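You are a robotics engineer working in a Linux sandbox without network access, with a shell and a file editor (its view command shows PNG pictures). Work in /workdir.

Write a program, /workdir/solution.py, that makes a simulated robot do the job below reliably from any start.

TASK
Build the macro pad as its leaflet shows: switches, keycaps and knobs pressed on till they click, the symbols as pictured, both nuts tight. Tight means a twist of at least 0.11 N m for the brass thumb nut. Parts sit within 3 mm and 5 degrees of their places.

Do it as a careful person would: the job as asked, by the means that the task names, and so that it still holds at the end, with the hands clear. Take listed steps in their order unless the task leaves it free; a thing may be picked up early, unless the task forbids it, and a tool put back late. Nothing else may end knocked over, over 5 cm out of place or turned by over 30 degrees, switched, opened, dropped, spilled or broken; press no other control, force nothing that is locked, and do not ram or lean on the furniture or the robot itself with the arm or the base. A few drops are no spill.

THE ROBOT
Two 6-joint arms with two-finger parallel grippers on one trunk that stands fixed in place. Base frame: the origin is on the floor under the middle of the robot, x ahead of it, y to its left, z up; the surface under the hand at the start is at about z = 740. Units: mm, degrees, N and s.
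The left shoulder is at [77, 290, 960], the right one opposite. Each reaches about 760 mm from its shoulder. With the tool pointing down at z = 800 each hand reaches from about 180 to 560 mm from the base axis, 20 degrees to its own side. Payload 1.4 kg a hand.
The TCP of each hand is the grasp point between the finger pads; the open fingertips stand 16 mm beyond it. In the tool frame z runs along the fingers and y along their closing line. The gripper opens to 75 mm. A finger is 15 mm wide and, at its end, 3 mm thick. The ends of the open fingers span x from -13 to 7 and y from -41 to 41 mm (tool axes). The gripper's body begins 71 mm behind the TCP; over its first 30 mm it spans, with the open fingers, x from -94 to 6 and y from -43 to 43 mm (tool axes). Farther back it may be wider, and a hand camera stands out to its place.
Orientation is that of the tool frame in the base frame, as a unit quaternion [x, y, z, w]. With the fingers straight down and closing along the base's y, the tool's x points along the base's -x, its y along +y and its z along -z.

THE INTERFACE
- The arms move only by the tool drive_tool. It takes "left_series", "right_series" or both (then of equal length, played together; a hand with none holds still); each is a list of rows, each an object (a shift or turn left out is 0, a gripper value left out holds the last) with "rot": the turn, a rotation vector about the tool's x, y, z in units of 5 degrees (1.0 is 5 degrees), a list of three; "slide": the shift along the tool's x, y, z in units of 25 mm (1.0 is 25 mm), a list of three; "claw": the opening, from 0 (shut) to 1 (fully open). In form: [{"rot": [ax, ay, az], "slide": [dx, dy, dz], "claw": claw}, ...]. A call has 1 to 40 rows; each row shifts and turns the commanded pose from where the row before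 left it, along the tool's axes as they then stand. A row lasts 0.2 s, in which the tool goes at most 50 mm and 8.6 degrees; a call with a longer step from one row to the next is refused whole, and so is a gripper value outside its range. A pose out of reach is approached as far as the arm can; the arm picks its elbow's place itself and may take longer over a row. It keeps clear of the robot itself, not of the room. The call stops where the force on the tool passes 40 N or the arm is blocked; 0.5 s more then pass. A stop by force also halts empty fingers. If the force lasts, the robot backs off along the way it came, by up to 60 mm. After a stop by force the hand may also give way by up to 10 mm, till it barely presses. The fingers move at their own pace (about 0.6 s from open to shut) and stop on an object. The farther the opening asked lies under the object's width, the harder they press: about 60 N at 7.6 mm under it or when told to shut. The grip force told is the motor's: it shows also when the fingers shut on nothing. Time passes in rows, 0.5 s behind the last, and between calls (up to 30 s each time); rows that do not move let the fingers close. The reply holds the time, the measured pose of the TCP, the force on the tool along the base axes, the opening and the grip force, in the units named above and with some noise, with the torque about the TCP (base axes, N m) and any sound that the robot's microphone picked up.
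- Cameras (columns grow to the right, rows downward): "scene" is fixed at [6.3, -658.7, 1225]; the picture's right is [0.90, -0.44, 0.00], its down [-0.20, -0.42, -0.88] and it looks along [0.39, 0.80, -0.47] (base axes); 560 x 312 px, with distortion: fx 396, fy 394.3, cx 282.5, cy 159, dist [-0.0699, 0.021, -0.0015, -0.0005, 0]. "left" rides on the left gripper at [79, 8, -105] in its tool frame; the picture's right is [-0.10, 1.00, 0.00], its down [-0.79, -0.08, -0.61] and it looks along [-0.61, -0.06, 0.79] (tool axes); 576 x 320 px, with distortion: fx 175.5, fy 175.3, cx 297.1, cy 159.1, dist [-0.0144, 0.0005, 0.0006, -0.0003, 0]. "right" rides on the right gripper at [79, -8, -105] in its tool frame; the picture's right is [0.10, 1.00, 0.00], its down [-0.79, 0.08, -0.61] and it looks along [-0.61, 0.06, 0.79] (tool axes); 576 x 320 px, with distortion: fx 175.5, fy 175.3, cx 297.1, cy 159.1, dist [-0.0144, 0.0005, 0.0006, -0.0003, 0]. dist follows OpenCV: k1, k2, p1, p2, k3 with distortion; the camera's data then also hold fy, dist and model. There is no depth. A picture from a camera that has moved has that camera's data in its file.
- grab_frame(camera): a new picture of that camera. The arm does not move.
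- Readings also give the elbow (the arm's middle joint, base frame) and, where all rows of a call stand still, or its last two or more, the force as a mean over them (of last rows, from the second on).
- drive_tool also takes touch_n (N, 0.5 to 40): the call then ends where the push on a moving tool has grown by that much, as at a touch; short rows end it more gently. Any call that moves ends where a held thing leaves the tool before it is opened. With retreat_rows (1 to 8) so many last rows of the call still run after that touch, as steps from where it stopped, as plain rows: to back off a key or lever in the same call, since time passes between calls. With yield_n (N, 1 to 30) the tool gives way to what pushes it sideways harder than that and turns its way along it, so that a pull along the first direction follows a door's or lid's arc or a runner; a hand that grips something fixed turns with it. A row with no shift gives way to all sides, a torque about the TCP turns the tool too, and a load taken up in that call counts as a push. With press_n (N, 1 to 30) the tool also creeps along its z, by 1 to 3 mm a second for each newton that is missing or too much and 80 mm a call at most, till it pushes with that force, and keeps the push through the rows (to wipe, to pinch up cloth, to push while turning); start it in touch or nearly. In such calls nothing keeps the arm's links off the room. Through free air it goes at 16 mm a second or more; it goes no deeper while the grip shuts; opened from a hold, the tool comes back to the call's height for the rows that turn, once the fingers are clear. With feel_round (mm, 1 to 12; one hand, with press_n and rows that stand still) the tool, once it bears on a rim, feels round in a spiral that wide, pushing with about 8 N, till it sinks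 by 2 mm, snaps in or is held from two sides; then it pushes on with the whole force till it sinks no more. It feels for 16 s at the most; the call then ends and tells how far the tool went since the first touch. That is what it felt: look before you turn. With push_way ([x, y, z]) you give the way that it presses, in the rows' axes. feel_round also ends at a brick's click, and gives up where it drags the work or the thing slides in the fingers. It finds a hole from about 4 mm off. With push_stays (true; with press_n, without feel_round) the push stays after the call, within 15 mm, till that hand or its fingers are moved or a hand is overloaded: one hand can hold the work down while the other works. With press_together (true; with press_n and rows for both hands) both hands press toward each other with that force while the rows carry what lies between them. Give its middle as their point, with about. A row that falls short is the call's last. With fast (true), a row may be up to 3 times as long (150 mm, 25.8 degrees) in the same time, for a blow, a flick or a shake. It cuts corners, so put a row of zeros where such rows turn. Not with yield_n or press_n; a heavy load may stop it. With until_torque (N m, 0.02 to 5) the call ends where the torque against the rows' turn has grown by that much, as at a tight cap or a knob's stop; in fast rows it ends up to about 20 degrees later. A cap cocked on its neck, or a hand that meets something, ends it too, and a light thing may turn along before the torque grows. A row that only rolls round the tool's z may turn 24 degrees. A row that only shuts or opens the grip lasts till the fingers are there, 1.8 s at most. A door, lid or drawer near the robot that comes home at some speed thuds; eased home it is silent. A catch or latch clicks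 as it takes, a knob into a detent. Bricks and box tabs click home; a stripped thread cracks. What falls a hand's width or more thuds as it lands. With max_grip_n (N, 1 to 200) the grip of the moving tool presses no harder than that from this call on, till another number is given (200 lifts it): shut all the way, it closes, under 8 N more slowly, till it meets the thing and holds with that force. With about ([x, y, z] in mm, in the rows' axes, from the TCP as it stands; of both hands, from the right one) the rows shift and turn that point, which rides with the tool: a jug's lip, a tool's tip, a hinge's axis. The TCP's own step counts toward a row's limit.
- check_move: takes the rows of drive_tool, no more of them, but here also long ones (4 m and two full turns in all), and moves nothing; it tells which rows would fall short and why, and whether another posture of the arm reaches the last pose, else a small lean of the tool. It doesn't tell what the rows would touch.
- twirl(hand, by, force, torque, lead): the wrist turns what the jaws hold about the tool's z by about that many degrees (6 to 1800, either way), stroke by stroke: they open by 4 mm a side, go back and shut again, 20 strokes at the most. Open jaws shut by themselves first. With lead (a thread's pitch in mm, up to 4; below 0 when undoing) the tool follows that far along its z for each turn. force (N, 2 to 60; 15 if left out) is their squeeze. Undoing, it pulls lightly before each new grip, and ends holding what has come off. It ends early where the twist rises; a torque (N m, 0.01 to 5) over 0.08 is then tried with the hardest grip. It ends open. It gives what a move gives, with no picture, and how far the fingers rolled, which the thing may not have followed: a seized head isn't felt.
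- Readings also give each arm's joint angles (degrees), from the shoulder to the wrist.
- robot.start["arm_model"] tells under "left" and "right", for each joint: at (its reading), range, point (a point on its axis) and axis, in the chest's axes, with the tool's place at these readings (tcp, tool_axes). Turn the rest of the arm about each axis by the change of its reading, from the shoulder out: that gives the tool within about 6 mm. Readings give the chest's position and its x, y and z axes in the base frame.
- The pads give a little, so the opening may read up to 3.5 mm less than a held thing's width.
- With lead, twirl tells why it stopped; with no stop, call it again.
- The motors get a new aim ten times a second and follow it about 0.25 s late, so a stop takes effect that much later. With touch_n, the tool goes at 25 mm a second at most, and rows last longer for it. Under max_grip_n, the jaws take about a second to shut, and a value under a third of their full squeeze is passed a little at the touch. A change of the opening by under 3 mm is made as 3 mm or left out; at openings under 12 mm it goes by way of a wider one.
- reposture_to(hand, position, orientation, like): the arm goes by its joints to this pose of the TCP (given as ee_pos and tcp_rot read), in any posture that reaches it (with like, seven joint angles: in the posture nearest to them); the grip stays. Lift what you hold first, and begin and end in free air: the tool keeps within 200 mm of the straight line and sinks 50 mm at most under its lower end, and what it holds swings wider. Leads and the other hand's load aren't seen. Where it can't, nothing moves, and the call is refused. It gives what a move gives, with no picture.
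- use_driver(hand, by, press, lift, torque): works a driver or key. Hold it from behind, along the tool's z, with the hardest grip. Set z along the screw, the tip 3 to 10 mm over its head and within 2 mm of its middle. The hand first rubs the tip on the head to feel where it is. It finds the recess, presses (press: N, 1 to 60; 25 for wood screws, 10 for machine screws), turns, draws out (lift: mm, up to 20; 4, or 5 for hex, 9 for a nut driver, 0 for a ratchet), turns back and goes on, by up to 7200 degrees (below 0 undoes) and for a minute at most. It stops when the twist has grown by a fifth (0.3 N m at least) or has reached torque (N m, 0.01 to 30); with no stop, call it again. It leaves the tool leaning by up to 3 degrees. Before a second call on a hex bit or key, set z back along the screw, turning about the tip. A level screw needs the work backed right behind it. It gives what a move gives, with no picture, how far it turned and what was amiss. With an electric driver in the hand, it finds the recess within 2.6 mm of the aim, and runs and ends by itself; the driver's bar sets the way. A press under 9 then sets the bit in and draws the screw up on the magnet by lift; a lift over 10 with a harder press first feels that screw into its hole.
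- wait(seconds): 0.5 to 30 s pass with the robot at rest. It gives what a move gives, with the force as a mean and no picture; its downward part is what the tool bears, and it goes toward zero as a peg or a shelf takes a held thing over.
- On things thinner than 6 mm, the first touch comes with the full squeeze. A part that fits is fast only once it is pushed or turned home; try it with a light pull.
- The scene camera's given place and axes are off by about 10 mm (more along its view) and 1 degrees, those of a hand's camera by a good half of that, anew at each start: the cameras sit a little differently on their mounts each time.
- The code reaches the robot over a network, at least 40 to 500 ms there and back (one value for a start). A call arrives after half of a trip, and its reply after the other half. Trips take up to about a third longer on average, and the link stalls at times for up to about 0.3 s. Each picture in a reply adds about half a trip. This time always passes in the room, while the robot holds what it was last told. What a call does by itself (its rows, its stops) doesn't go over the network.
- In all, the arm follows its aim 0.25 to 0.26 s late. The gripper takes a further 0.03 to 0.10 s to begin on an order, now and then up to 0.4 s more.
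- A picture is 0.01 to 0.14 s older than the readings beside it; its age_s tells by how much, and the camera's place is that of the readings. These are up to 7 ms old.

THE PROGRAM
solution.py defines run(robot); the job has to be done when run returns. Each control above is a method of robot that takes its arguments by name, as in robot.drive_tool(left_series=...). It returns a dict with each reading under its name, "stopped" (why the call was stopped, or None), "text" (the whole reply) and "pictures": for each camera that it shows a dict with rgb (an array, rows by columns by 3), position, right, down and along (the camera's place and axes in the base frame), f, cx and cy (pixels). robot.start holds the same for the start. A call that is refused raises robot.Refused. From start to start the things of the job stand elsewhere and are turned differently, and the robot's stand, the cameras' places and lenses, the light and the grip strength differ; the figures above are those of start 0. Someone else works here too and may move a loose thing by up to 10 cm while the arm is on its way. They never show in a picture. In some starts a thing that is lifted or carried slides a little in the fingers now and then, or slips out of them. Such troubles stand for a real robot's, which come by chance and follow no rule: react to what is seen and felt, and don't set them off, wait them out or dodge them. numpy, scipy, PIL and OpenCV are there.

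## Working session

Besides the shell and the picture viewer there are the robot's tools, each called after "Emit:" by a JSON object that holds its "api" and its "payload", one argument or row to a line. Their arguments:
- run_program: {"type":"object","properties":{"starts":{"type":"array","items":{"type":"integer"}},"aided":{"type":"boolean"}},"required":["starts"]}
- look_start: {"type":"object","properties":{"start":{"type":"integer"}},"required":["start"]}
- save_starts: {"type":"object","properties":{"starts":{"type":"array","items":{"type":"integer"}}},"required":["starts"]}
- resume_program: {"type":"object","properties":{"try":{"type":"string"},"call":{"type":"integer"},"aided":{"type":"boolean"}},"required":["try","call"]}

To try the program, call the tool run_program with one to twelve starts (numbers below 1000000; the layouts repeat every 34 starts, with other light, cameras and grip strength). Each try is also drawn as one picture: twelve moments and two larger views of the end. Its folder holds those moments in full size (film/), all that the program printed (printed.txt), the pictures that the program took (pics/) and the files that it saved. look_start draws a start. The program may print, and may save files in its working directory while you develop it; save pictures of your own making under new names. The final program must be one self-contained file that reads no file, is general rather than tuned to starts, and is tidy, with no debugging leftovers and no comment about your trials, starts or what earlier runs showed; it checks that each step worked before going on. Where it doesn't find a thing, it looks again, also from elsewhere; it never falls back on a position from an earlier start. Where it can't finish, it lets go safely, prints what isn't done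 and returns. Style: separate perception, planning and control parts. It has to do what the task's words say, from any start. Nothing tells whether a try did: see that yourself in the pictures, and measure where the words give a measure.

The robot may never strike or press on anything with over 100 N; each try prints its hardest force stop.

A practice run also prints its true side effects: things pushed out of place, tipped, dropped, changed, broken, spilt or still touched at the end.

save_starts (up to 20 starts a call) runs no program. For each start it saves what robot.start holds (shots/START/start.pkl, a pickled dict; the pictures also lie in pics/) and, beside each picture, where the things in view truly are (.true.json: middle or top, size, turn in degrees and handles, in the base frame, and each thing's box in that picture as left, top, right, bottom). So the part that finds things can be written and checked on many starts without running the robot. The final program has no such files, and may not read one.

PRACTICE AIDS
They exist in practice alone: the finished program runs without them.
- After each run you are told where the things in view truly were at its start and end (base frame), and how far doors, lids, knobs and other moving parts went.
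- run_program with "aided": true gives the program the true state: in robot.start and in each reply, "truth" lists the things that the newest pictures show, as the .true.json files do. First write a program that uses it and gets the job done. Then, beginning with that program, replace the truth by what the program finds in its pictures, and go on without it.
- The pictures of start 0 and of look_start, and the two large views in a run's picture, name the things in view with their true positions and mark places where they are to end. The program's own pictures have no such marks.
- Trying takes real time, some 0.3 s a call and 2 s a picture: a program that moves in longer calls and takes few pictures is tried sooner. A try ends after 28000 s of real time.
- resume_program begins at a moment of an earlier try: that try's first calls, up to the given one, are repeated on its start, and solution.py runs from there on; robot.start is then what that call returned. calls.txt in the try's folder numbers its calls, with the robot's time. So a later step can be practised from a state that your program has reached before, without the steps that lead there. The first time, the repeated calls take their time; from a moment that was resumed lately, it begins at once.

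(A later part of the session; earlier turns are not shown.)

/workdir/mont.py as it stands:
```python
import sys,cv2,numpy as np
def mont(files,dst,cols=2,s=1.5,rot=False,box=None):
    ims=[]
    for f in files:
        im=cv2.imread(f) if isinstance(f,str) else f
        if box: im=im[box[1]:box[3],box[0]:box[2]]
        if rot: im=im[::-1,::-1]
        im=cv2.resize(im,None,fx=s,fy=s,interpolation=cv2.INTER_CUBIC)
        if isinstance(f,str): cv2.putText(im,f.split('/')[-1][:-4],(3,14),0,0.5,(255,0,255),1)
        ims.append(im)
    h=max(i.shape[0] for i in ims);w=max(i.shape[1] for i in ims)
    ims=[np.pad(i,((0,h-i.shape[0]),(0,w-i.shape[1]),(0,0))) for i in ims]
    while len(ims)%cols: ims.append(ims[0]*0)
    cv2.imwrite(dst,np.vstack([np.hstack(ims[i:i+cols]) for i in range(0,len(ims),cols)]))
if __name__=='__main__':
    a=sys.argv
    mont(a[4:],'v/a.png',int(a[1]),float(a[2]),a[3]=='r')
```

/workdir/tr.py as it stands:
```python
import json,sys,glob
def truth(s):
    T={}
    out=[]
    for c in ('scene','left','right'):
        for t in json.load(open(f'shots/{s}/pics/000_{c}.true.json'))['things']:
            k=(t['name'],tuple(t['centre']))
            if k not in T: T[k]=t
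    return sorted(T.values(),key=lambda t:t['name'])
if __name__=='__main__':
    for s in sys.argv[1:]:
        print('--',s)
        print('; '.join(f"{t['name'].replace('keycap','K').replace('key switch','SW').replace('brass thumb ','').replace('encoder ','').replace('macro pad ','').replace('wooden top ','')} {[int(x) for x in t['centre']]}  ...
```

```bash
cd /workdir; cat src/m_job.py; cat dev/dbg.py dev/lib.py solution.py
```

```text
# =============================================================================
# The job
# =============================================================================
class Job:
    """Goes through the leaflet's steps. A step is a method that tells whether it is done or has only come nearer."""
    EASY_X, MOST_DRAG = 445.0, 38.0

    def __init__(self, robot):
        self.robot, self.cell = robot, Cell(robot)
        self.random, self.failures = np.random.default_rng(0), 0
        self.scout = Scout(self.cell, self.whim)
        self.regrasps = 0

    def whim(self, shape=None):
        return self.random.uniform(0, min(2.0 * self.failures, 6), shape)

    def steps(self):
        case = self.cell.case
        steps = [("finding the board", self.get_bearings), ("finding the parts", self.take_stock),
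                 ("drawing the case nearer", self.draw_case_nearer)]
        steps += [(f"switch {i + 1}", partial(self.fill, Seat(case, SWITCH, y))) for i, y in enumerate(SOCKETS_Y)]
        steps += [("the frame", self.put_frame_on)]
        steps += [(f"nut {i + 1}", partial(self.screw_on, Seat(case, NUT, y))) for i, y in enumerate(STUDS_Y)]
        steps += [(f"the {KEYCAPS[i].name}", partial(self.fill, Seat(case, KEYCAPS[i], SOCKETS_Y[i])))
                  for i in (2, 1, 0, 4, 3)]
        return steps + [(f"knob {i + 1}", partial(self.fill, Seat(case, KNOB, y))) for i, y in enumerate(SHAFTS_Y)]

    def get_bearings(self):
        pictures = self.robot.start["pictures"]
        if self.failures:
            pictures = {name: self.robot.grab_frame(camera=name)["pictures"][name] for name in pictures}
        self.scout.get_bearings(pictures)
        return True

    def take_stock(self):
        self.scout.search()
        log("stock", self.cell.parts)
        return True

    def refresh(self, kind=None):
        """Looks again at whatever is in doubt, and for a loose part of this kind if none is known."""
        cell, scout = self.cell, self.scout
        for body in [cell.case] + [cell.frame] * (not cell.framed):
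            if body.lost:
                scout.find_again(body)
        for part in cell.loose():
            if part.lost:
                cell.forget(part)
                scout.search(part.pose[:3, 3])
        if kind and not cell.loose(kind):
            cell.parts = [part for part in cell.parts if part.seat]
            scout.search()
            if not cell.loose(kind):
                raise Trouble(f"no {kind.name} is to be found")

    def planner(self, part, seat=None):
        middles = {"nut": STUDS_Y[int(part.pose[1, 3] < 0)], "knob": SHAFTS_Y[0]}
        seat = seat or Seat(self.cell.case, part.kind, middles.get(part.kind.family, WINDOW_Y))
        return Planner(self.cell.arms, self.cell.solids(part), part, seat, self.whim)

    def move(self, part, grip, tool):
        log("plan move", part, grip, tool)
        handling = Handling(self.cell, grip.arm)
        handling.take(part, grip)
        handling.put_down(part, tool, grip.opening)

    def move_one_of(self, parts):
        """Takes the handiest of these parts to a free spot."""
        ways = [(*self.planner(part).staged(), part) for part in parts]
        cost, grip, tool, part = min(ways, key=lambda way: way[0], default=(np.inf, None, None, None))
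        if not np.isfinite(cost):
            raise Trouble("a part cannot be gripped where it lies")
        self.move(part, grip, tool)

    def draw_case_nearer(self):
        """A case at the limit of the arms' reach is drawn toward them, by its studs in turn."""
        cell = self.cell
        far = apply(inverse(cell.arms[0].model.base), (CASE_X, 0, 0))[0] - self.EASY_X
        if far < 12:
            return True
        self.refresh()
        x = CASE_X - min(far, self.MOST_DRAG)
        studs = apply(cell.case.pose, [(0, y, 0) for y in STUDS_Y])
        i = studs[:, 0].argmax()
        if studs[i, 0] < x + 8:
            return True
        in_the_way = [part for part in cell.loose() if inside(part.pose[:3, 3], PLATE + (0, 16), (x - 16, 0))]
        if in_the_way:
            self.move_one_of(in_the_way)
            return False
        target = np.r_[x, studs[i, 1:]]
        places = [pose(p=place + (STUD_HEIGHT - 4) * UP) for place in (studs[i], target)]
        solids = [part.solid() for part in cell.parts] + [cell.leaflet.solid]
        cost, arm, yaw, lean = best_grasp(cell.arms, solids, places, YAWS, Dragging.OPENING, Dragging.PAD, self.whim)
        log("plan drag", i, target, cost, arm.hand, yaw, lean)
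        if np.isfinite(cost):
            Dragging(cell, arm).drag(STUDS_Y[i], target, yaw, lean)
        return not np.isfinite(cost)

    def fill(self, seat):
        """Fits a part into the seat, or moves one to where it is easier to take."""
        cell = self.cell
        self.refresh(seat.kind)
        planners = [self.planner(part, seat) for part in cell.loose(seat.kind)]
        (cost, grip, yaw), part = min(((plan.direct(), plan.part) for plan in planners), key=lambda way: way[0][0])
        if cost > REGRASP_COST:
            staged, other = min(((plan.staged(), plan.part) for plan in planners), key=lambda way: way[0][0])
            if staged[0] + 4 * self.regrasps < cost:
                self.regrasps += other.upright
                self.move(other, *staged[1:])
                return False
        if not np.isfinite(cost):
            self.move_one_of([part for part in cell.loose() if any(
                0 < np.linalg.norm(part.pose[:3, 3] - plan.part.pose[:3, 3]) < 45 for plan in planners)])
            return False
        log("plan fit", part, grip, cost, yaw)
        Handling(cell, grip.arm).take(part, grip)
        Fitting(cell, grip.arm, seat, yaw, grip.lean).fit()
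        return True

    def put_frame_on(self):
        cell, ways = self.cell, []
        self.refresh()
        solids = [part.solid() for part in cell.parts] + [cell.leaflet.solid]
        for along in (0, -15, 15, -30, 30):
            places = [T @ pose(p=(0, along, FRAME_HEIGHT / 2)) for T in (cell.frame.pose, raised(cell.case.pose, 8))]
            cost, *way = best_grasp(cell.arms, solids, places, (-90, 90), Framing.OPENING, Framing.PAD, self.whim)
            ways.append((cost + (along / 14) ** 2, *way, along))
        cost, *way = min(ways, key=lambda way: way[0])
        log("plan frame", cost, way[0].hand, way[1:])
        if not np.isfinite(cost):
            self.move_one_of([part for part in cell.loose()
                              if inside(apply(inverse(cell.frame.pose), part.pose[:3, 3]), (PLATE[0] + 25, 70))])
            return False
        Framing(cell, *way).put_on()
        return True

    def screw_on(self, seat):
        cell = self.cell
        nut = next((part for part in cell.parts if part.seat is seat), None)
        if nut is None:
            self.fill(seat)
            return False
        self.refresh()
        arm, lean, yaws = best_stroke(cell.arms, [cell.leaflet.solid], seat.at(seat.home)[:3, 3])
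        if arm is None:
            raise Trouble("no hand can turn the nut")
        log("plan stroke", arm.hand, lean, yaws[0], yaws[-1])
        try:
            Tightening(cell, arm, seat, lean, yaws).tighten()
        except Missing:
            if not cell.case.lost:
                nut.seat, nut.lost = None, True
            raise
        return True

    def free_hands(self):
        """After a mishap: sets down what a hand holds, and lifts the hands off the work."""
        cell = self.cell
        for arm in cell.arms:
            if arm.parked:
                continue
            if arm.held is None and arm.grip > 5:
                arm.fingers(arm.opening + 6, 2)
            arm.rise(HOVER)
            if arm.held is cell.frame:
                arm.travel(raised(cell.frame.pose, HOVER) @ inverse(arm.hold))
                arm.slide(raised(cell.frame.pose, 1) @ inverse(arm.hold), 3)
                cell.frame.covariance = planar(3, 1.5)
                Handling(cell, arm).let_go(WIDEST)
            elif arm.held:
                tool = free_spot(arm, cell.solids(arm.held))
                arm.held.pose = tool @ arm.hold
                Handling(cell, arm).put_down(arm.held, tool, arm.opening + 4)

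    def persist(self, step):
        """Repeats a step till it is done, with a limit on the failures. Tells whether it was done."""
        self.failures = self.regrasps = 0
        mishap = False
        for _ in range(24):
            try:
                if mishap:
                    self.free_hands()
                    mishap = False
                if step():
                    return True
            except (Trouble, self.robot.Refused) as trouble:
                print(f"trying again: {trouble}")
                log("TROUBLE", trouble)
                self.failures, mishap = self.failures + 1, True
                if self.failures > 7:
                    break
        return False

    def run(self):
        steps = self.steps()
        while steps and self.persist(steps[0][1]):
            log("DONE", steps[0][0])
            steps.pop(0)
        self.persist(self.withdraw)
        print("not done: " + ", ".join(name for name, _ in steps) if steps else "the macro pad is built")

    def withdraw(self):
        self.free_hands()
        for arm in self.cell.arms:
            arm.park()
        return True


def run(robot):
    Job(robot).run()
import lib,traceback
from lib import *
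class Counter:
    def __init__(s,robot,n=0): s.r=robot;s.n=n;s.start=robot.start;s.Refused=robot.Refused
    def __getattr__(s,k):
        if k.startswith('__'): raise AttributeError(k)
        def f(**a): s.n+=1;return getattr(s.r,k)(**a)
        return f
def notes(r): return [l for l in r['text'].split('\n') if l and not l.startswith(('left_','right_','chest','truth','clock')) and 'joints allow' not in l]
def a2(x,d=1): return '['+' '.join(f'{v:.{d}f}' for v in np.ravel(x))+']'
class Log:
    def __init__(s,robot,job,origin):
        s.robot,s.job,s.origin=robot,job,origin;s.F=open('log.txt','a');s.truth=[];s.P=open('pics.pk','ab');s.t0=time.time();s.last=None;s.clock=0
        snap=Cell.snap
        def snap2(c,arm):
            p=snap(c,arm);p.n=robot.n;p.truth=s.truth;p.meta=dict(n=robot.n,hand=arm.hand,opening=arm.opening,hold=arm.hold if arm.held else None,mount=arm.model.mount,K=p.K,dist=p.dist);s.flush();s.last=p;return p
        Cell.snap=snap2
    def flush(s):
        p=s.last
        if p is not None: pickle.dump(dict(p.meta,pose=p.pose,truth=p.truth,case=s.job.cell.case.pose,frame=s.job.cell.frame.pose,located=getattr(p,'located',None)),s.P);s.P.flush();s.last=None
    def near(s,xyz,names=('switch','nut','keycap','knob','frame')):
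        L=[t for t in s.truth if any(k in t['name'] for k in names)]
        if not L: return ''
        t=min(L,key=lambda t:np.linalg.norm(t['p']-xyz))
        return f"<{t['name'].replace('key switch','sw').replace('brass thumb ','').replace('encoder ','').replace(' keycap','')} {a2(t['p'],0)} y{t['yaw']:.0f} t{t['tilt']}>" if np.linalg.norm(t['p']-xyz)<30 else '<->'
    def fmt(s,x):
        if isinstance(x,(bool,np.bool_)): return str(int(x))
        if isinstance(x,(float,np.floating)): return f'{x:.2f}' if abs(x)<10 else f'{x:.1f}' if abs(x)<100 else f'{x:.0f}'
        if isinstance(x,np.ndarray):
            if x.shape==(4,4): return f'{a2(x[:3,3])}y{yaw_of(x):.0f}t{tilt_of(x):.0f}'
            if x.shape==(6,): return a2(x[:3])+a2(np.degrees(x[3:]) if np.abs(x[3:]).max()<.3 else x[3:])
            return a2(x,2 if np.abs(x).max(initial=0)<.5 else 1)
        if isinstance(x,Picture): return f'#{x.n}'+('' if getattr(x,'located',1) else '!')
        if isinstance(x,Part): return f'{x.kind.name} {s.fmt(x.pose)}'
        if isinstance(x,Grip): return f'({x.arm.hand} y{x.yaw:.0f} l{x.lean:.0f} o{x.opening:.0f} sq{int(x.square)} c{x.cost:.1f})'
        if isinstance(x,(list,tuple)): return '('+' '.join(s.fmt(v) for v in x)+')'
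        return str(x)
    def __call__(s,tag,*w):
        more=''
        if tag=='reply':
            s.clock=w[1]['clock'];w=notes(w[1])
            if not w: return
        elif tag=='frame':
            s.truth=[dict(t,p=np.array(t['centre'])-s.origin) for t in w[1].get('truth',[])] if s.origin is not None else [];return
        elif tag=='locate':
            if w[0] and all(f>=.45*n or n<40 for f,n in w[1]) and np.abs(w[2][:3]).max()<2.5: return
        elif tag=='spots': w=[(round(a,1),b[:2].astype(int).tolist()) for a,b in w[0]][:24]
        elif tag in('inspect','hover'): more=s.near(w[4][:3,3])
        elif tag in('peck','pressed','gauge','top','seen','stroke','closed','put','framed','deeper'):
            a=[a for a in s.job.cell.arms if not a.parked][0];more=s.near(apply(a.tool,(1.5,0,13 if tag!='seen' else 30)))+' case'+a2(s.job.cell.case.pose[:2,3])+f'{yaw_of(s.job.cell.case.pose):.1f}'
        elif tag=='DONE': more=f'clock {s.clock:.0f} real {time.time()-s.t0:.0f} cpu {time.process_time():.0f}'
        print(s.robot.n,tag,*[s.fmt(x) for x in w],more,flush=True,file=s.F)
def attach(job,robot):
    for o in [job,job.cell]+job.cell.arms: o.robot=robot
def play(robot,select=None,prepare=None,resume=None,go_on=True,limit=2600):
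    S=int(os.getcwd().split('start')[-1].split('_')[0]) if 'start' in os.getcwd() else -1
    if resume:
        n,job,steps,origin=pickle.load(open(resume,'rb'));robot=Counter(robot,n);attach(job,robot)
    else:
        robot=Counter(robot);job=Job(robot);steps=job.steps();fr=[t for t in robot.start.get('truth',[]) if 'frame' in t['name']]
        origin=np.array(fr[0]['centre'])+[60,0,-13] if fr else None
    L=lib.log=Log(robot,job,origin);L('origin',origin);failed=[]
    if select: steps=select(S,steps,job)
    if prepare: prepare(S,job,L)
    while steps and robot.n<limit:
        attach(job,None);P,job.scout.pictures=job.scout.pictures,[]
        pickle.dump((robot.n,job,steps,origin),open(f'{robot.n:04d}.ck','wb'));attach(job,robot);job.scout.pictures=P
        name,step=steps.pop(0)
        try: ok=job.persist(step)
        except Exception as e:
            print(repr(e));L('CRASH',''.join(traceback.format_exc().splitlines(True)[-12:]));failed.append(name);break
        L('DONE' if ok else 'FAILED',name)
        if not ok:
            failed.append(name)
            if not go_on or len(failed)>1: break
    job.persist(job.withdraw);L.flush();print('failed',failed,'left',len(steps),'calls',robot.n)
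def flip_all(job):
    job.refresh();P=[p for p in job.cell.loose() if not p.upright]
    if not P: return True
    job.move_one_of(P);return False
import os;os.environ["OPENBLAS_NUM_THREADS"]="1"
import glob,pickle,sys,time,json,os
sys.path.insert(0,'/workdir')
from mont import mont
for _f in sorted(glob.glob('/workdir/src/[a-z]_*.py')): exec(compile(open(_f).read(),_f,'exec'))
cv2.setNumThreads(1)
np.set_printoptions(suppress=True,precision=2,linewidth=170)
def draw_edges(pic,bodies,s=2):
    im=cv2.resize(pic.rgb[...,::-1].astype(np.uint8),None,fx=s,fy=s,interpolation=cv2.INTER_CUBIC)
    for b in bodies:
        e=b.edges;X=apply(b.pose,e[:,:3]);v=(pic.eye-X)@b.pose[:3,:3]
        k=np.where(e[:,15]==0,(v*e[:,6:9]).sum(1)*(v*e[:,9:12]).sum(1)<0,True)&(pic.local(X)[:,2]>10)
        for (u,v),kind in zip((pic.project(X[k])+.5)*s-.5,e[k,15]):
            if 0<=u<im.shape[1]-1 and 0<=v<im.shape[0]-1: im[int(round(v)),int(round(u))]=(255,0,255) if kind<2 else (0,255,0)
    return im
def log(*w): pass
import sys;sys.path.insert(0,'/workdir/dev')
from dbg import *
def select(S,steps,job):
    flip=('flips',partial(flip_all,job))
    if S in (15,29): return [steps[i] for i in (0,1,8,9,10)]
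    if S in (4,22): return steps
    return steps[:2]+[flip]
def run(robot): play(robot,select,limit=480)
```

```bash
cd /workdir; cat src/b_models.py src/e_estimation.py
```

```text
# =============================================================================
# What the things look like (mm). The world frame lies in the middle of the
# board's top: x toward the leaflet, y along the board to the left, z up.
# =============================================================================
TABLE_Z = -12.0
BOARD = np.array([120.0, 300.0])          # half sizes
MAT = np.array([114.0, 294.0])
PADS = [(75, 275), (75, 225), (75, 175), (10, 250), (10, 200)]
PAD_HALF, PAD_HEIGHT = 7.0, 3.5
RAILS_Y, RAIL = (-85.0, 85.0), np.array([28.0, 7.0])
FRAME_X, CASE_X = -60.0, 55.0             # where the kit's board carries them
LEAFLET, LEAFLET_LEAN = (210.0, 297.0), 26.0   # half its width and its height; degrees from the vertical

# The case's frame lies in the middle of its top, the wooden frame's in the middle of its underside.
PLATE = np.array([28.0, 133.0])
CASE_HEIGHT, CASE_FEET, FRAME_HEIGHT, RAIL_HEIGHT = 20.0, 1.5, 6.0, 10.0
SOCKETS_Y = 44.0 + 19.05 * np.array([2, 1, 0, -1, -2])
SOCKET_HALF = 7.2
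SHAFTS_Y, SHAFT_HEIGHT = (-35.0, -75.0), 16.0
STUDS_Y, STUD_HEIGHT = (118.0, -118.0), 14.0
WINDOW_Y, WINDOW = 44.0, np.array([10.0, 48.1])

# A finger in the tool frame: its flat front, then (z, x of its back edge, thickness) from the tip upward.
FINGER_FRONT, FINGER_TIP, WIDEST = 7.0, 16.0, 75.0
FINGER = np.array([(16, -4, 2.85), (-12, -25, 7.7), (-47.6, -45, 21.9), (-62, -52, 25)])
PALM = np.array([(-94, -47, -135), (8, 47, -62)], float)
SLIDEWAY = np.array([(-91, -63, -141), (3, 63, -101)], float)
CAMERA = np.array([(62, -26, -128), (98, 26, -92)], float)
WRIST = np.array([(-35, -35, -230), (35, 35, -135)], float)
PLINTH = (162.0, 872.0)                   # the front and the top of what the arms stand on, in the base frame
SHOULDER_ROOM = 88.0                      # how near the camera may come to its own arm's shoulder


def ground(points):
    """The height of the table, the board or one of its pads under these points."""
    xy = np.asarray(points, float)[..., :2]
    on_pad = (np.abs(xy[..., None, :] - PADS).max(-1) < PAD_HALF).any(-1)
    return np.where((np.abs(xy) < BOARD).all(-1), on_pad * PAD_HEIGHT, TABLE_Z)


def material(colour, brightness, tint, gloss=0.0, mirror=0.0):
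    """Mean and inverse covariance of a face's colour, as a multiple of the mat's. A mirror may show the wood."""
    colour, wood = np.array(colour, float), mirror * np.array([0.3, -0.1, -0.45])
    varies = brightness ** 2 * np.outer(colour, colour) + np.outer(wood, wood) + gloss ** 2 + tint ** 2 * np.eye(3)
    return colour, np.linalg.inv(varies)


MATERIALS = {
    "ground": material((1, 1, 1), 3, 3),
    "black": material((0.35, 0.33, 0.33), 0.4, 0.05),
    "hole": material((0.25, 0.2, 0.15), 0.5, 0.12),
    "milky": material((1.5, 1.35, 1.25), 0.35, 0.08),
    "stem": material((1.1, 0.35, 0.3), 0.35, 0.1, 0.1),
    "knurl": material((0.8, 0.48, 0.14), 0.8, 0.1, 0.1),
    "brass": material((1.3, 0.9, 0.3), 1.4, 0.15, 0.9),
    "steel wall": material((0.75, 0.75, 0.7), 0.6, 0.1, mirror=1.0),
    "steel rim": material((1.4, 1.3, 1.2), 0.7, 0.15, mirror=0.5),
    "steel": material((1.0, 0.93, 0.87), 1.1, 0.1, mirror=0.4),
    "ink": material((0.4, 0.35, 0.25), 0.5, 0.15),
    "paint": material((1.8, 1.7, 1.6), 0.3, 0.15),
    "white": material((1.6, 1.45, 1.35), 0.35, 0.08),
    "green": material((0.45, 0.95, 0.5), 0.35, 0.08, 0.1),
    "red": material((1.4, 0.35, 0.3), 0.35, 0.08, 0.1),
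    "blue": material((0.35, 0.6, 1.1), 0.35, 0.08, 0.1),
    "yellow": material((1.7, 1.2, 0.25), 0.35, 0.1, 0.1),
}


# The middling colour of each kind of part against the mat's (see `shades`), and how much it varies.
LOOKS = {
    "switch": ((0.15, -0.07, -0.1), (0.09, 0.04, 0.3)),
    "nut": ((0.29, -0.91, -0.78), (0.05, 0.12, 0.2)),
    "knob": ((0.05, -0.03, 0.0), (0.03, 0.04, 0.3)),
    "white keycap": ((0.06, -0.08, 0.25), (0.03, 0.035, 0.17)),
    "green keycap": ((-0.57, -0.43, -0.36), (0.11, 0.07, 0.25)),
    "red keycap": ((0.99, -0.13, -0.49), (0.16, 0.06, 0.25)),
    "blue keycap": ((-0.34, 0.43, -0.42), (0.1, 0.08, 0.25)),
    "yellow keycap": ((0.23, -1.08, -0.25), (0.05, 0.12, 0.15)),
}


def square(half, z):
    return np.array([(half, -half, z), (half, half, z), (-half, half, z), (-half, -half, z)], float)


def circle(radius, z, count=16):
    angles = np.linspace(0, 2 * np.pi, count, endpoint=False)
    radius *= 1 + 3.3 / count ** 2
    return np.c_[radius * np.cos(angles), radius * np.sin(angles), np.full(count, z)]


def walls(low, high, stuff):
    """The faces between two rings, as (corners, material)."""
    return [(np.array([low[i - 1], low[i], high[i], high[i - 1]]), stuff) for i in range(len(low))]


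def block(low, high, stuff, ends=None):
    return walls(low, high, stuff) + [(low[::-1], ends or stuff), (high, ends or stuff)]


def bar(left, right, half_left, half_right):
    """A piece of a symbol that is symmetric about the x axis."""
    return [(left, -half_left), (right, -half_right), (right, half_right), (left, half_left)]


class Kind:
    """A kind of small part: blocks stacked along z, the origin in the middle. `period` is the turn about z
    that leaves it as it was (0: any) and `tilts` are the ways in which it may lie."""
    LABELS = 255                          # those that no face takes are left for what lies round the part

    def __init__(self, name, family, count, height, width, period, tilts, faces):
        self.name, self.family, self.count, self.period, self.tilts = name, family, count, period, tilts
        self.height, self.width = height, width
        self.rests = [tilt for tilt in tilts if tilt % 180 == 0 or tilt > 60]
        faces = [(points - height / 2 * UP, stuff) for points, stuff in faces]
        self.points = np.vstack([points for points, _ in faces])
        ends = np.cumsum([len(points) for points, _ in faces])
        self.spans = [slice(a, b) for a, b in zip(np.r_[0, ends], ends)]
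        self.middles = np.array([points.mean(0) for points, _ in faces])
        self.normals = unit([np.cross(np.roll(points, 1, 0), points).sum(0) for points, _ in faces])
        stuffs = ["ground"] + [stuff for _, stuff in faces]
        self.labels = [stuffs.index(stuff) if stuff in ("ink", "paint") else i for i, stuff in enumerate(stuffs)][1:]
        stuffs += ["ground"] * (self.LABELS - len(stuffs))
        self.colours, self.firmness = (np.array([MATERIALS[stuff][i] for stuff in stuffs]) for i in (0, 1))

    def depth(self, R):
        """How far the lowest point lies under the middle."""
        return -(self.points @ R[2]).min()

    def attitudes(self):
        for tilt in self.tilts:
            upright = tilt % 180 == 0
            period = min(self.period, 90 if tilt else 360) if upright else 360
            for yaw in np.arange(0, period or 1, 15 if upright else 20):
                yield rot_z(yaw) @ rot_x(tilt)


def keycap(colour, stuff, *symbol):
    faces = block(square(9, 0), square(7.1, 12), colour) + [(square(2.4, -0.1)[::-1], "hole")]
    faces += [(np.c_[piece, np.full(len(piece), 12.1)], stuff) for piece in symbol]
    return Kind(f"{colour} keycap", "keycap", 1, 12.0, 18.0, 360, (0, 180, 100, 48), faces)


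SWITCH = Kind("switch", "switch", 5, 16.0, 15.4, 90, (0, 80, 105, 35),
              block(square(6.6, 0), square(7.3, 7), "black") + block(square(7.3, 7), square(5.65, 12.3), "milky")
              + [(square(3.4, 12.4), "stem")] + block(square(1.7, 12.4), square(1.7, 15.6), "stem"))
NUT = Kind("nut", "nut", 2, 14.0, 17.0, 0, (0, 180, 90, 45),
           block(circle(6, 0, 12), circle(6, 4, 12), "knurl", "brass")
           + block(circle(8.45, 4), circle(8.45, 14), "knurl", "brass")
           + [(circle(2.5, 14.1, 8), "hole"), (circle(2.5, -0.1, 8)[::-1], "hole")])
KNOB = Kind("knob", "knob", 2, 17.0, 21.5, 0, (0, 180, 88, 45),
            walls(circle(10.8, 0), circle(10.6, 16.1), "steel wall") + walls(circle(10.6, 16.1), circle(9.7, 17), "steel rim")
            + [(circle(9.7, 17), "steel"), (circle(10.8, 0)[::-1], "steel wall"), (circle(3.2, -0.1, 8)[::-1], "hole")])
# From left to right on the finished pad; each symbol stands upright when its x points to the right.
KEYCAPS = [keycap("white", "ink", bar(-3.4, -2.1, 3.2, 3.2), bar(-1.9, 3.3, 0, 3.2)),
           keycap("green", "paint", bar(-2.5, 4.3, 3.9, 0)),
           keycap("red", "paint", bar(-4.8, -2.6, 1.4, 1.4), bar(-2.6, 0.1, 1.4, 3.7), bar(1.1, 4.9, 0.75, 0.75)),
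           keycap("blue", "paint", bar(-4.6, 1.5, 2.5, 2.5), bar(1.2, 4.7, 0, 2.5)),
           keycap("yellow", "ink", [(-2.6, -3.6), (2.6, -3.6), (2.6, 0.2), (-2.6, 0.2)],
                  [(-4.1, 0.1), (4.1, 0.1), (0, 4.2)])]
KINDS = [SWITCH, NUT, KNOB] + KEYCAPS


# =============================================================================
# Perception: where a hand truly is
# =============================================================================
class HandModel:
    """Maps joint readings to the true pose of the camera and the tool in the world. A Kalman filter
    learns the errors of the stand, the wrist and the joints from the pictures."""
    STAND, WRIST, OFFSET, GAIN, LEAD, LOCAL = (slice(i, i + 6) for i in range(0, 36, 6))
    MIDDLE = np.radians([15, 40, 80, 60, 90, 0])
    LOCAL_SPREAD = np.radians([0.15, 0.15, 0.2, 0.25, 0.2, 0.3])

    def __init__(self, kinematics, picture):
        self.kinematics = kinematics
        self.given_mount = inverse(kinematics.tool) @ picture.reported
        self.mount, self.mount_covariance = self.given_mount, spread((5, 5, 6), 0.5)
        self.begin(np.eye(4))

    def begin(self, board):
        """Starts afresh from a rough pose of the board in the base frame."""
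        self.stand = inverse(board)
        self.x = np.zeros(36)
        self.x[self.LEAD] = (-0.4, 0, 0, 0, 0, 0)
        self.P = np.diag(np.r_[np.diag(spread((1, 1, 3), 0.3)), np.diag(spread(5, 2)),
                               np.radians([1, 1, 1.5, 2, 2, 2]) ** 2, np.full(6, 0.015 ** 2),
                               np.full(6, 0.25 ** 2), self.LOCAL_SPREAD ** 2])
        H = carry(self.stand[:3, 3])
        self.P[self.STAND, self.STAND] += H @ spread((12, 12, 0), (0, 0, 2)) @ H.T

    @property
    def base(self):
        """The base frame's pose in the world."""
        return nudged(self.stand, self.x[self.STAND])

    def _camera_on_wrist(self):
        return nudged(np.eye(4), self.x[self.WRIST]) @ self.given_mount

    def _shift(self, lead):
        return self.x[self.OFFSET] + self.x[self.LOCAL] + self.x[self.LEAD] * np.clip(lead, -0.012, 0.012)

    def _true_joints(self, q, lead):
        return q + self._shift(lead) + self.x[self.GAIN] * (q - self.MIDDLE)

    def camera(self, q, lead):
        return self.base @ self.kinematics.forward(self._true_joints(q, lead)) @ self._camera_on_wrist()

    def tool(self, q, lead=0.0):
        return self.camera(q, lead) @ inverse(self.mount)

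    def joints(self, T, lead=0.0):
        """The readings at which the tool has the pose T, or each pose of a stack."""
        q = self.kinematics.solve(inverse(self.base) @ T @ self.mount @ inverse(self._camera_on_wrist()))
        return self.MIDDLE + (q - self._shift(lead) - self.MIDDLE) / (1 + self.x[self.GAIN])

    def jacobian(self, q, lead, point):
        """How a point that rides with the hand moves, in the world, with each joint."""
        base = self.base
        T, J = self.kinematics.jacobian(self._true_joints(q, lead))
        R = np.kron(np.eye(2), base[:3, :3])
        return carry(point - apply(base, T[:3, 3])) @ R @ J

    def predict(self, q, lead):
        """The camera's pose, its covariance and its derivative by the filter's state."""
        camera, base = self.camera(q, lead), self.base
        eye = camera[:3, 3]
        wrist = base @ self.kinematics.forward(self._true_joints(q, lead))
        J = self.jacobian(q, lead, eye)
        H = np.hstack([carry(eye - base[:3, 3]), carry(eye - wrist[:3, 3]) @ np.kron(np.eye(2), wrist[:3, :3]),
                       J, J * (q - self.MIDDLE), J * np.clip(lead, -0.012, 0.012), J])
        return camera, H @ self.P @ H.T, H

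    def moved(self, step):
        """What was learned of the last posture fades with the way that the joints go."""
        keep = np.ones(36)
        keep[self.LOCAL] = np.exp(-0.02 - np.linalg.norm(step) / 1.5 - np.abs(step))
        self.x = self.x * keep
        self.P = self.P * np.outer(keep, keep)
        self.P[self.LOCAL, self.LOCAL] += np.diag((1 - keep[self.LOCAL] ** 2) * self.LOCAL_SPREAD ** 2)

    def learn(self, H, step, before, after):
        """Takes in a fit that moved the camera by `step` and narrowed its covariance."""
        information = np.linalg.inv(after) - np.linalg.inv(before)
        gain = self.P @ H.T @ np.linalg.inv(np.eye(6) + information @ (H @ self.P @ H.T + spread(0.1, 0.03)))
        self.x = self.x + gain @ np.linalg.solve(after, step)
        self.P = self.P - gain @ information @ H @ self.P
        self.P = (self.P + self.P.T) / 2

    def fit_mount(self, picture, opening):
        """Refines the camera's place on the hand from the outline of the empty fingers."""
        picture.pose = self.mount
        wide = self.mount_covariance[2, 2] > 4
        fit = EdgeFit(picture, self.mount_covariance, [Body(finger_edges(opening))]).run(14 if wide else 4)
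        if fit.share_found() > 0.55:
            self.mount, self.mount_covariance = picture.pose, fit.block(picture) + spread(0.03, 0.001)
        return fit.share_found() > 0.55
```

```bash
cd /workdir/runs/035_start4; ls | head -30; sed -n 1,60p log.txt | cut -c1-220; sed -n 100,118p calls.txt | cut -c1-400
```

```text
0000.ck
0021.ck
0173.ck
calls.txt
film
film.png
log.txt
pics
pics.pk
printed.txt
solution.py
0 origin [475.0 -20.0 752.0] 
0 locate 1 ((250 264) (129 183) (188 227)) [-16.6 23.2 15.6][0.3 0.8 0.7] 
0 locate 1 ((250 267) (190 234) (218 265)) [-41.0 15.9 -6.0][-0.1 -2.8 -4.5] 
3 locate 1 ((332 355) (183 228) (239 266)) [-5.2 -0.4 -1.9][-0.7 0.5 -0.6] 
5 locate 1 ((264 287) (162 177) (246 265)) [0.3 2.8 -1.6][0.1 -0.7 0.1] 
10 locate 1 ((320 336) (207 237) (235 272)) [-4.7 4.0 0.3][0.9 0.9 -0.2] 
21 DONE finding the board clock 41 real 19 cpu 3
46 locate 1 ((118 131) (19 26) (39 108)) [0.8 0.6 0.2][0.0 -0.2 0.1] 
58 spots (2.80 (-32 215)) (2.70 (-72 -255)) (2.70 (-15 -202)) (2.70 (-75 -290)) (2.60 (205 -260)) (2.40 (-132 25)) (2.00 (97 -332)) (1.90 (60 175)) (1.50 (-145 -122)) (1.50 (105 -80)) (1.50 (-100 -215)) (1.40 (-160 257))
64 inspect [105.0 -80.0 7.0] 3 590 switch [112.0 -75.9 8.5]y12t0 (#60 #62 #64) <sw [112 -76 8] y103 t0>
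70 inspect [-15.0 -202.5 7.0] 3 714 green keycap [-16.7 -198.7 6.4]y-111t0 (#66 #68 #70) <green [-17 -199 6] y-111 t0>
74 inspect [-72.5 -255.0 7.0] 3 810 red keycap [-74.0 -252.8 6.6]y6t0 (#66 #72 #74) <red [-74 -253 6] y6 t0>
76 inspect [-75.0 -290.0 7.0] 3 665 yellow keycap [-76.8 -290.8 6.7]y-40t0 (#72 #74 #76) <yellow [-77 -291 6] y-40 t0>
76 inspect [-100.0 -215.0 7.0] 3 1728 knob [-107.7 -208.2 8.9]y0t0 (#74 #72 #66) <knob [-108 -208 8] y178 t0>
82 inspect [-145.0 -122.5 -5.0] 3 692 white keycap [-143.6 -124.3 -5.2]y-58t0 (#78 #80 #82) <white [-144 -124 -6] y-58 t0>
88 inspect [-132.5 25.0 -5.0] 3 370 nut [-131.4 26.3 -4.9]y0t0 (#84 #86 #88) <nut [-132 26 -5] y-116 t0>
95 inspect [-140.0 212.5 -5.0] 3 760 switch [-142.7 210.1 -3.4]y1t0 (#90 #92 #95) <sw [-143 210 -4] y-179 t0>
97 inspect [-160.0 257.5 -5.0] 3 908 switch [-159.5 257.0 -3.3]y47t0 (#95 #90 #97) <sw [-160 257 -4] y-43 t0>
103 inspect [-92.5 315.0 -5.0] 3 705 switch [-88.7 317.7 -3.4]y45t0 (#99 #101 #103) <sw [-89 318 -4] y-44 t0>
108 inspect [-32.5 215.0 7.0] 3 989 nut [-31.7 214.1 7.1]y0t0 (#99 #105 #108) <nut [-32 214 7] y77 t0>
110 inspect [60.0 175.0 7.0] 3 1059 switch [58.3 178.3 8.2]y78t0 (#105 #108 #110) <sw [58 178 8] y-12 t0>
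111 reply left hand out of reach, approached as far as the arm can: row 26 (row 26: the arm would meet the robot's body; short by 8.0 mm and 1.0 degrees) 
112 reply left hand out of reach, approached as far as the arm can: row 1 (row 1: the arm would meet the robot's body; short by 11.0 mm and 1.0 degrees) 
112 TROUBLE the left arm was stopped: out of reach 
113 reply left hand out of reach, approached as far as the arm can: row 1 (row 1: the arm would meet the robot's body; short by 6.0 mm and 1.0 degrees) 
150 spots (2.60 (205 -260)) (2.00 (97 -335)) 
154 reply left hand out of reach, approached as far as the arm can: row 23 (row 23: the arm would meet the robot's body; short by 5.0 mm and 3.0 degrees) 
155 reply left hand out of reach, approached as far as the arm can: row 1 (row 1: the arm would meet the robot's body; short by 7.0 mm and 1.0 degrees) 
155 TROUBLE the left arm was stopped: out of reach 
156 reply left hand out of reach, approached as far as the arm can: row 1 (row 1: the arm would meet the robot's body; short by 4.0 mm and 1.0 degrees) 
157 reply left hand out of reach, approached as far as the arm can: row 1 (row 1: the arm would meet the robot's body; short by 7.0 mm and 1.0 degrees) 
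158 reply left hand out of reach, approached as far as the arm can: row 1 (row 1: the arm would meet the robot's body; short by 7.0 mm and 1.0 degrees) 
158 TROUBLE the left arm was stopped: out of reach 
159 reply left hand out of reach, approached as far as the arm can: row 1 (row 1: the arm would meet the robot's body; short by 6.0 mm and 1.0 degrees) 
160 reply left hand out of reach, approached as far as the arm can: row 1 (row 1: the arm would meet the robot's body; short by 7.0 mm and 1.0 degrees) 
161 reply left hand out of reach, approached as far as the arm can: row 1 (row 1: the arm would meet the robot's body; short by 7.0 mm and 1.0 degrees) 
161 TROUBLE the left arm was stopped: out of reach 
162 reply left hand out of reach, approached as far as the arm can: row 1 (row 1: the arm would meet the robot's body; short by 6.0 mm and 1.0 degrees) 
163 reply left hand out of reach, approached as far as the arm can: row 1 (row 1: the arm would meet the robot's body; short by 7.0 mm and 1.0 degrees) 
164 reply left hand out of reach, approached as far as the arm can: row 1 (row 1: the arm would meet the robot's body; short by 7.0 mm and 1.0 degrees) 
164 TROUBLE the left arm was stopped: out of reach 
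165 reply left hand out of reach, approached as far as the arm can: row 1 (row 1: the arm would meet the robot's body; short by 6.0 mm and 1.0 degrees) 
166 reply left hand out of reach, approached as far as the arm can: row 1 (row 1: the arm would meet the robot's body; short by 7.0 mm and 1.0 degrees) 
167 reply left hand out of reach, approached as far as the arm can: row 1 (row 1: the arm would meet the robot's body; short by 7.0 mm and 1.0 degrees) 
167 TROUBLE the left arm was stopped: out of reach 
168 reply left hand out of reach, approached as far as the arm can: row 1 (row 1: the arm would meet the robot's body; short by 6.0 mm and 1.0 degrees) 
169 reply left hand out of reach, approached as far as the arm can: row 1 (row 1: the arm would meet the robot's body; short by 7.0 mm and 1.0 degrees) 
170 reply left hand out of reach, approached as far as the arm can: row 1 (row 1: the arm would meet the robot's body; short by 7.0 mm and 1.0 degrees) 
170 TROUBLE the left arm was stopped: out of reach 
171 reply left hand out of reach, approached as far as the arm can: row 1 (row 1: the arm would meet the robot's body; short by 6.0 mm and 1.0 degrees) 
172 reply left hand out of reach, approached as far as the arm can: row 1 (row 1: the arm would meet the robot's body; short by 7.0 mm and 1.0 degrees) 
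173 reply left hand out of reach, approached as far as the arm can: row 1 (row 1: the arm would meet the robot's body; short by 7.0 mm and 1.0 degrees) 
173 TROUBLE the left arm was stopped: out of reach 
173 FAILED finding the parts 
173 plan drag 0 [17.0 118.2 20.0] 0.00 left -120 0.00 
174 reply left hand out of reach, approached as far as the arm can: row 1 (row 1: the arm would meet the robot's body; short by 7.0 mm and 1.0 degrees) 
175 reply left hand out of reach, approached as far as the arm can: row 1 (row 1: the arm would meet the robot's body; short by 6.0 mm and 1.0 degrees) 
175 TROUBLE the left arm was stopped: out of reach 
176 reply left hand out of reach, approached as far as the arm can: row 1 (row 1: the arm would meet the robot's body; short by 6.0 mm and 1.0 degrees) 
176 plan drag 0 [17.0 118.2 20.0] 0.91 left 75.0 0.00 
100 293.0 s drive_tool
101 293.2 s grab_frame
102 301.4 s drive_tool
103 301.5 s grab_frame
104 309.8 s drive_tool
105 309.9 s grab_frame
106 318.7 s drive_tool
107 319.5 s drive_tool
108 319.6 s grab_frame
109 332.5 s drive_tool
110 332.6 s grab_frame
111 348.5 s drive_tool
112 349.4 s drive_tool
113 350.2 s drive_tool
114 355.1 s drive_tool
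115 355.2 s grab_frame
116 359.8 s drive_tool
117 359.9 s grab_frame
118 363.7 s drive_tool
```

```bash
cd /workdir; cat dev/rp.py | head -60; cat dev/pb2.py; ls runs/035_start4/pics | tail -50 | tr '\n' ' '; cat runs/035_start4/printed.txt | tail -5; grep -n "reply" runs/035_start15/log.txt | head -20 | cut -c1-220
```

```text
from lib import *
def run_pics(run,S):
    d=glob.glob(f'/workdir/runs/{int(run):03d}_start{S}*')[0];M=[]
    with open(d+'/pics.pk','rb') as f:
        while 1:
            try: M.append(pickle.load(f))
            except EOFError: break
    F=sorted([f for f in glob.glob(d+'/pics/*.png') if not os.path.basename(f).startswith('000_')],key=lambda f:int(os.path.basename(f).split('_')[0]))
    F=F[len(F)-len(M):] if len(F)>=len(M) else F
    return {m['n']:dict(m,file=f) for m,f in zip(M,F)}
def pic(m):
    p=Picture.__new__(Picture);p.rgb=cv2.imread(m['file'])[...,::-1].astype(np.float32);p.height,p.width=p.rgb.shape[:2];p.K,p.dist=m['K'],m['dist'];p.hidden=np.zeros((p.height,p.width),np.uint8)
    p.pose=m['mount']
    for h in hand_hulls(m['opening']): p.hide(h)
    p.scenery=scenery(m['case'],m.get('frame',pose(p=(FRAME_X,0,RAIL_HEIGHT))));p.pose=m['pose'];p.n=m['n'];p.located=m['located'];assert m['hand'] in m['file'];return p
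def crop(p,P,mm=17,size=150,label=''):
    uv=p.project(P);r=mm*p.K[0,0]/p.local(P)[2]
    u,v=np.meshgrid(np.linspace(-r,r,size)+uv[0],np.linspace(-r,r,size)+uv[1])
    im=cv2.remap(p.rgb.astype(np.uint8),u.astype(np.float32),v.astype(np.float32),cv2.INTER_CUBIC)[::-1,::-1,::-1].copy()
    im=np.clip(im*min(2.5,110/np.median(p.rgb)),0,255).astype(np.uint8)
    cv2.putText(im,label or str(p.n),(2,10),0,0.35,(255,0,255),1);return im
def tip(m): return apply(m['pose']@inverse(m['mount']),(1.5,0,13))
if __name__=='__main__':
    # rp.py run start mode n...   mode: f (full, edges) | t (tip crop) | x,y,z (crop at a point)
    a=sys.argv;M=run_pics(a[1],a[2]);ims=[]
    N=[]
    for w in a[4:]: N+=[n for n in M if int(w.split('-')[0])<=n<=int(w.split('-')[-1])]
    for n in N:
        m=M[n];p=pic(m)
        if a[3]=='f':
            im=draw_edges(p,[Body(case_edges(),m['case']),Body(board_edges())],1)[::-1,::-1].copy();cv2.putText(im,str(n),(2,12),0,.45,(255,0,255),1);ims.append(im)
        elif a[3][0]=='t': ims.append(crop(p,tip(m),float(a[3][1:] or 30),200))
        else:
            v=list(map(float,a[3].split(',')));ims.append(crop(p,np.array(v[:3]),(v+[25])[3],200))
    mont(ims,'/workdir/v/a.png',2 if a[3]=='f' else min(6,len(ims)),1)
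exec(open('pb.py').read().split('r=np.array([room')[0])
from scipy.optimize import minimize
B=np.array(B);B[:,0,3]+=4
def rooms(x):
    pts=np.vstack([corners((x[0],-x[1],x[2]),(x[3],x[1],x[4])),corners((62,-x[6],-128),(x[5],x[6],x[7])),corners(*WRIST),corners((-4,-41,0),(7,41,16))])
    p=pts@np.swapaxes(B[:,:3,:3],1,2)+B[:,None,:3,3];u,v=p[...,0]-x[8],p[...,2]-x[9]
    a=(np.hypot(np.maximum(u,0),np.maximum(v,0))+np.minimum(np.maximum(u,v),0)).min(1)
    cam=B[:,:3,:3]@(79,8,-105)+B[:,:3,3];b=np.hypot(np.hypot(cam[:,0]-x[10],cam[:,1]-298),np.maximum(cam[:,2]-960,0))-x[11]
    return np.minimum(a,b)
x0=np.array([-94,47,-135,8,-62,98,26,-92,160,860,60,85.])
f=lambda x:(lambda r:np.where(r>0,r**2,.3*np.minimum(r**2,20*abs(r))).sum()+((x-x0)**2).sum()*.2)(rooms(x))
x=minimize(f,x0,method='Powell').x;print(x.round(),np.quantile(rooms(x),[0,.1,.25,.5,.75,.9,.97,1]).round())
for d in (170,175):
    x=x0.copy();x[8]=d;print(np.quantile(rooms(x),[0,.1,.25,.5,.75,.9,.97,1]).round())
import tr
128_left.json 128_left.png 130_left.json 130_left.png 133_left.json 133_left.png 135_left.json 135_left.png 139_left.json 139_left.png 141_left.json 141_left.png 147_left.json 147_left.png 149_left.json 149_left.png 151_left.json 151_left.png 154_left.json 154_left.png 156_left.json 156_left.png 158_left.json 158_left.png 160_left.json 160_left.png 162_left.json 162_left.png 164_left.json 164_left.png 167_left.json 167_left.png 170_right.json 170_right.png 172_right.json 172_right.png 174_right.json 174_right.png 177_right.json 177_right.png 179_right.json 179_right.png 181_right.json 181_right.png 183_right.json 183_right.png 185_right.json 185_right.png 187_right.json 187_right.png trying again: the left arm was stopped: out of reach
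trying again: the left arm was stopped: out of reach
trying again: the left arm was stopped: out of reach
trying again: the left arm was stopped: out of reach
failed ['finding the parts', 'drawing the case nearer'] left 15 calls 227
46:201 reply left hand out of reach, approached as far as the arm can: row 10 (row 10: the arm would meet the robot's body; short by 9.0 mm and 2.0 degrees) 
47:202 reply left hand out of reach, approached as far as the arm can: row 4 (row 4: the arm would meet the robot's body; short by 7.0 mm and 2.0 degrees) 
109:395 reply stopped in row 20 (left hand): the held thing left the tool; the commanded pose is now the measured one 
114:407 reply stopped in row 6 (left hand): the torque grew by the amount asked; the commanded pose is now the measured one 
117:413 reply stopped in row 7 (left hand): the torque grew by the amount asked; the commanded pose is now the measured one 
120:418 reply stopped in row 7 (left hand): the torque grew by the amount asked; the commanded pose is now the measured one 
123:425 reply stopped in row 7 (left hand): the torque grew by the amount asked; the commanded pose is now the measured one 
126:430 reply stopped in row 3 (left hand): the torque grew by the amount asked; the commanded pose is now the measured one 
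129:436 reply stopped in row 7 (left hand): the torque grew by the amount asked; the commanded pose is now the measured one 
132:443 reply stopped in row 3 (left hand): the torque grew by the amount asked; the commanded pose is now the measured one 
178:558 reply stopped in row 20 (right hand): the held thing left the tool; the commanded pose is now the measured one 
183:571 reply stopped in row 13 (right hand): the held thing left the tool; the commanded pose is now the measured one 
186:577 reply stopped in row 7 (right hand): the torque grew by the amount asked; the commanded pose is now the measured one 
189:583 reply stopped in row 3 (right hand): the torque grew by the amount asked; the commanded pose is now the measured one 
192:589 reply stopped in row 8 (right hand): the torque grew by the amount asked; the commanded pose is now the measured one 
195:597 reply stopped in row 3 (right hand): the torque grew by the amount asked; the commanded pose is now the measured one 
198:603 reply stopped in row 2 (right hand): the torque grew by the amount asked; the commanded pose is now the measured one 
201:608 reply stopped in row 3 (right hand): the torque grew by the amount asked; the commanded pose is now the measured one 
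```

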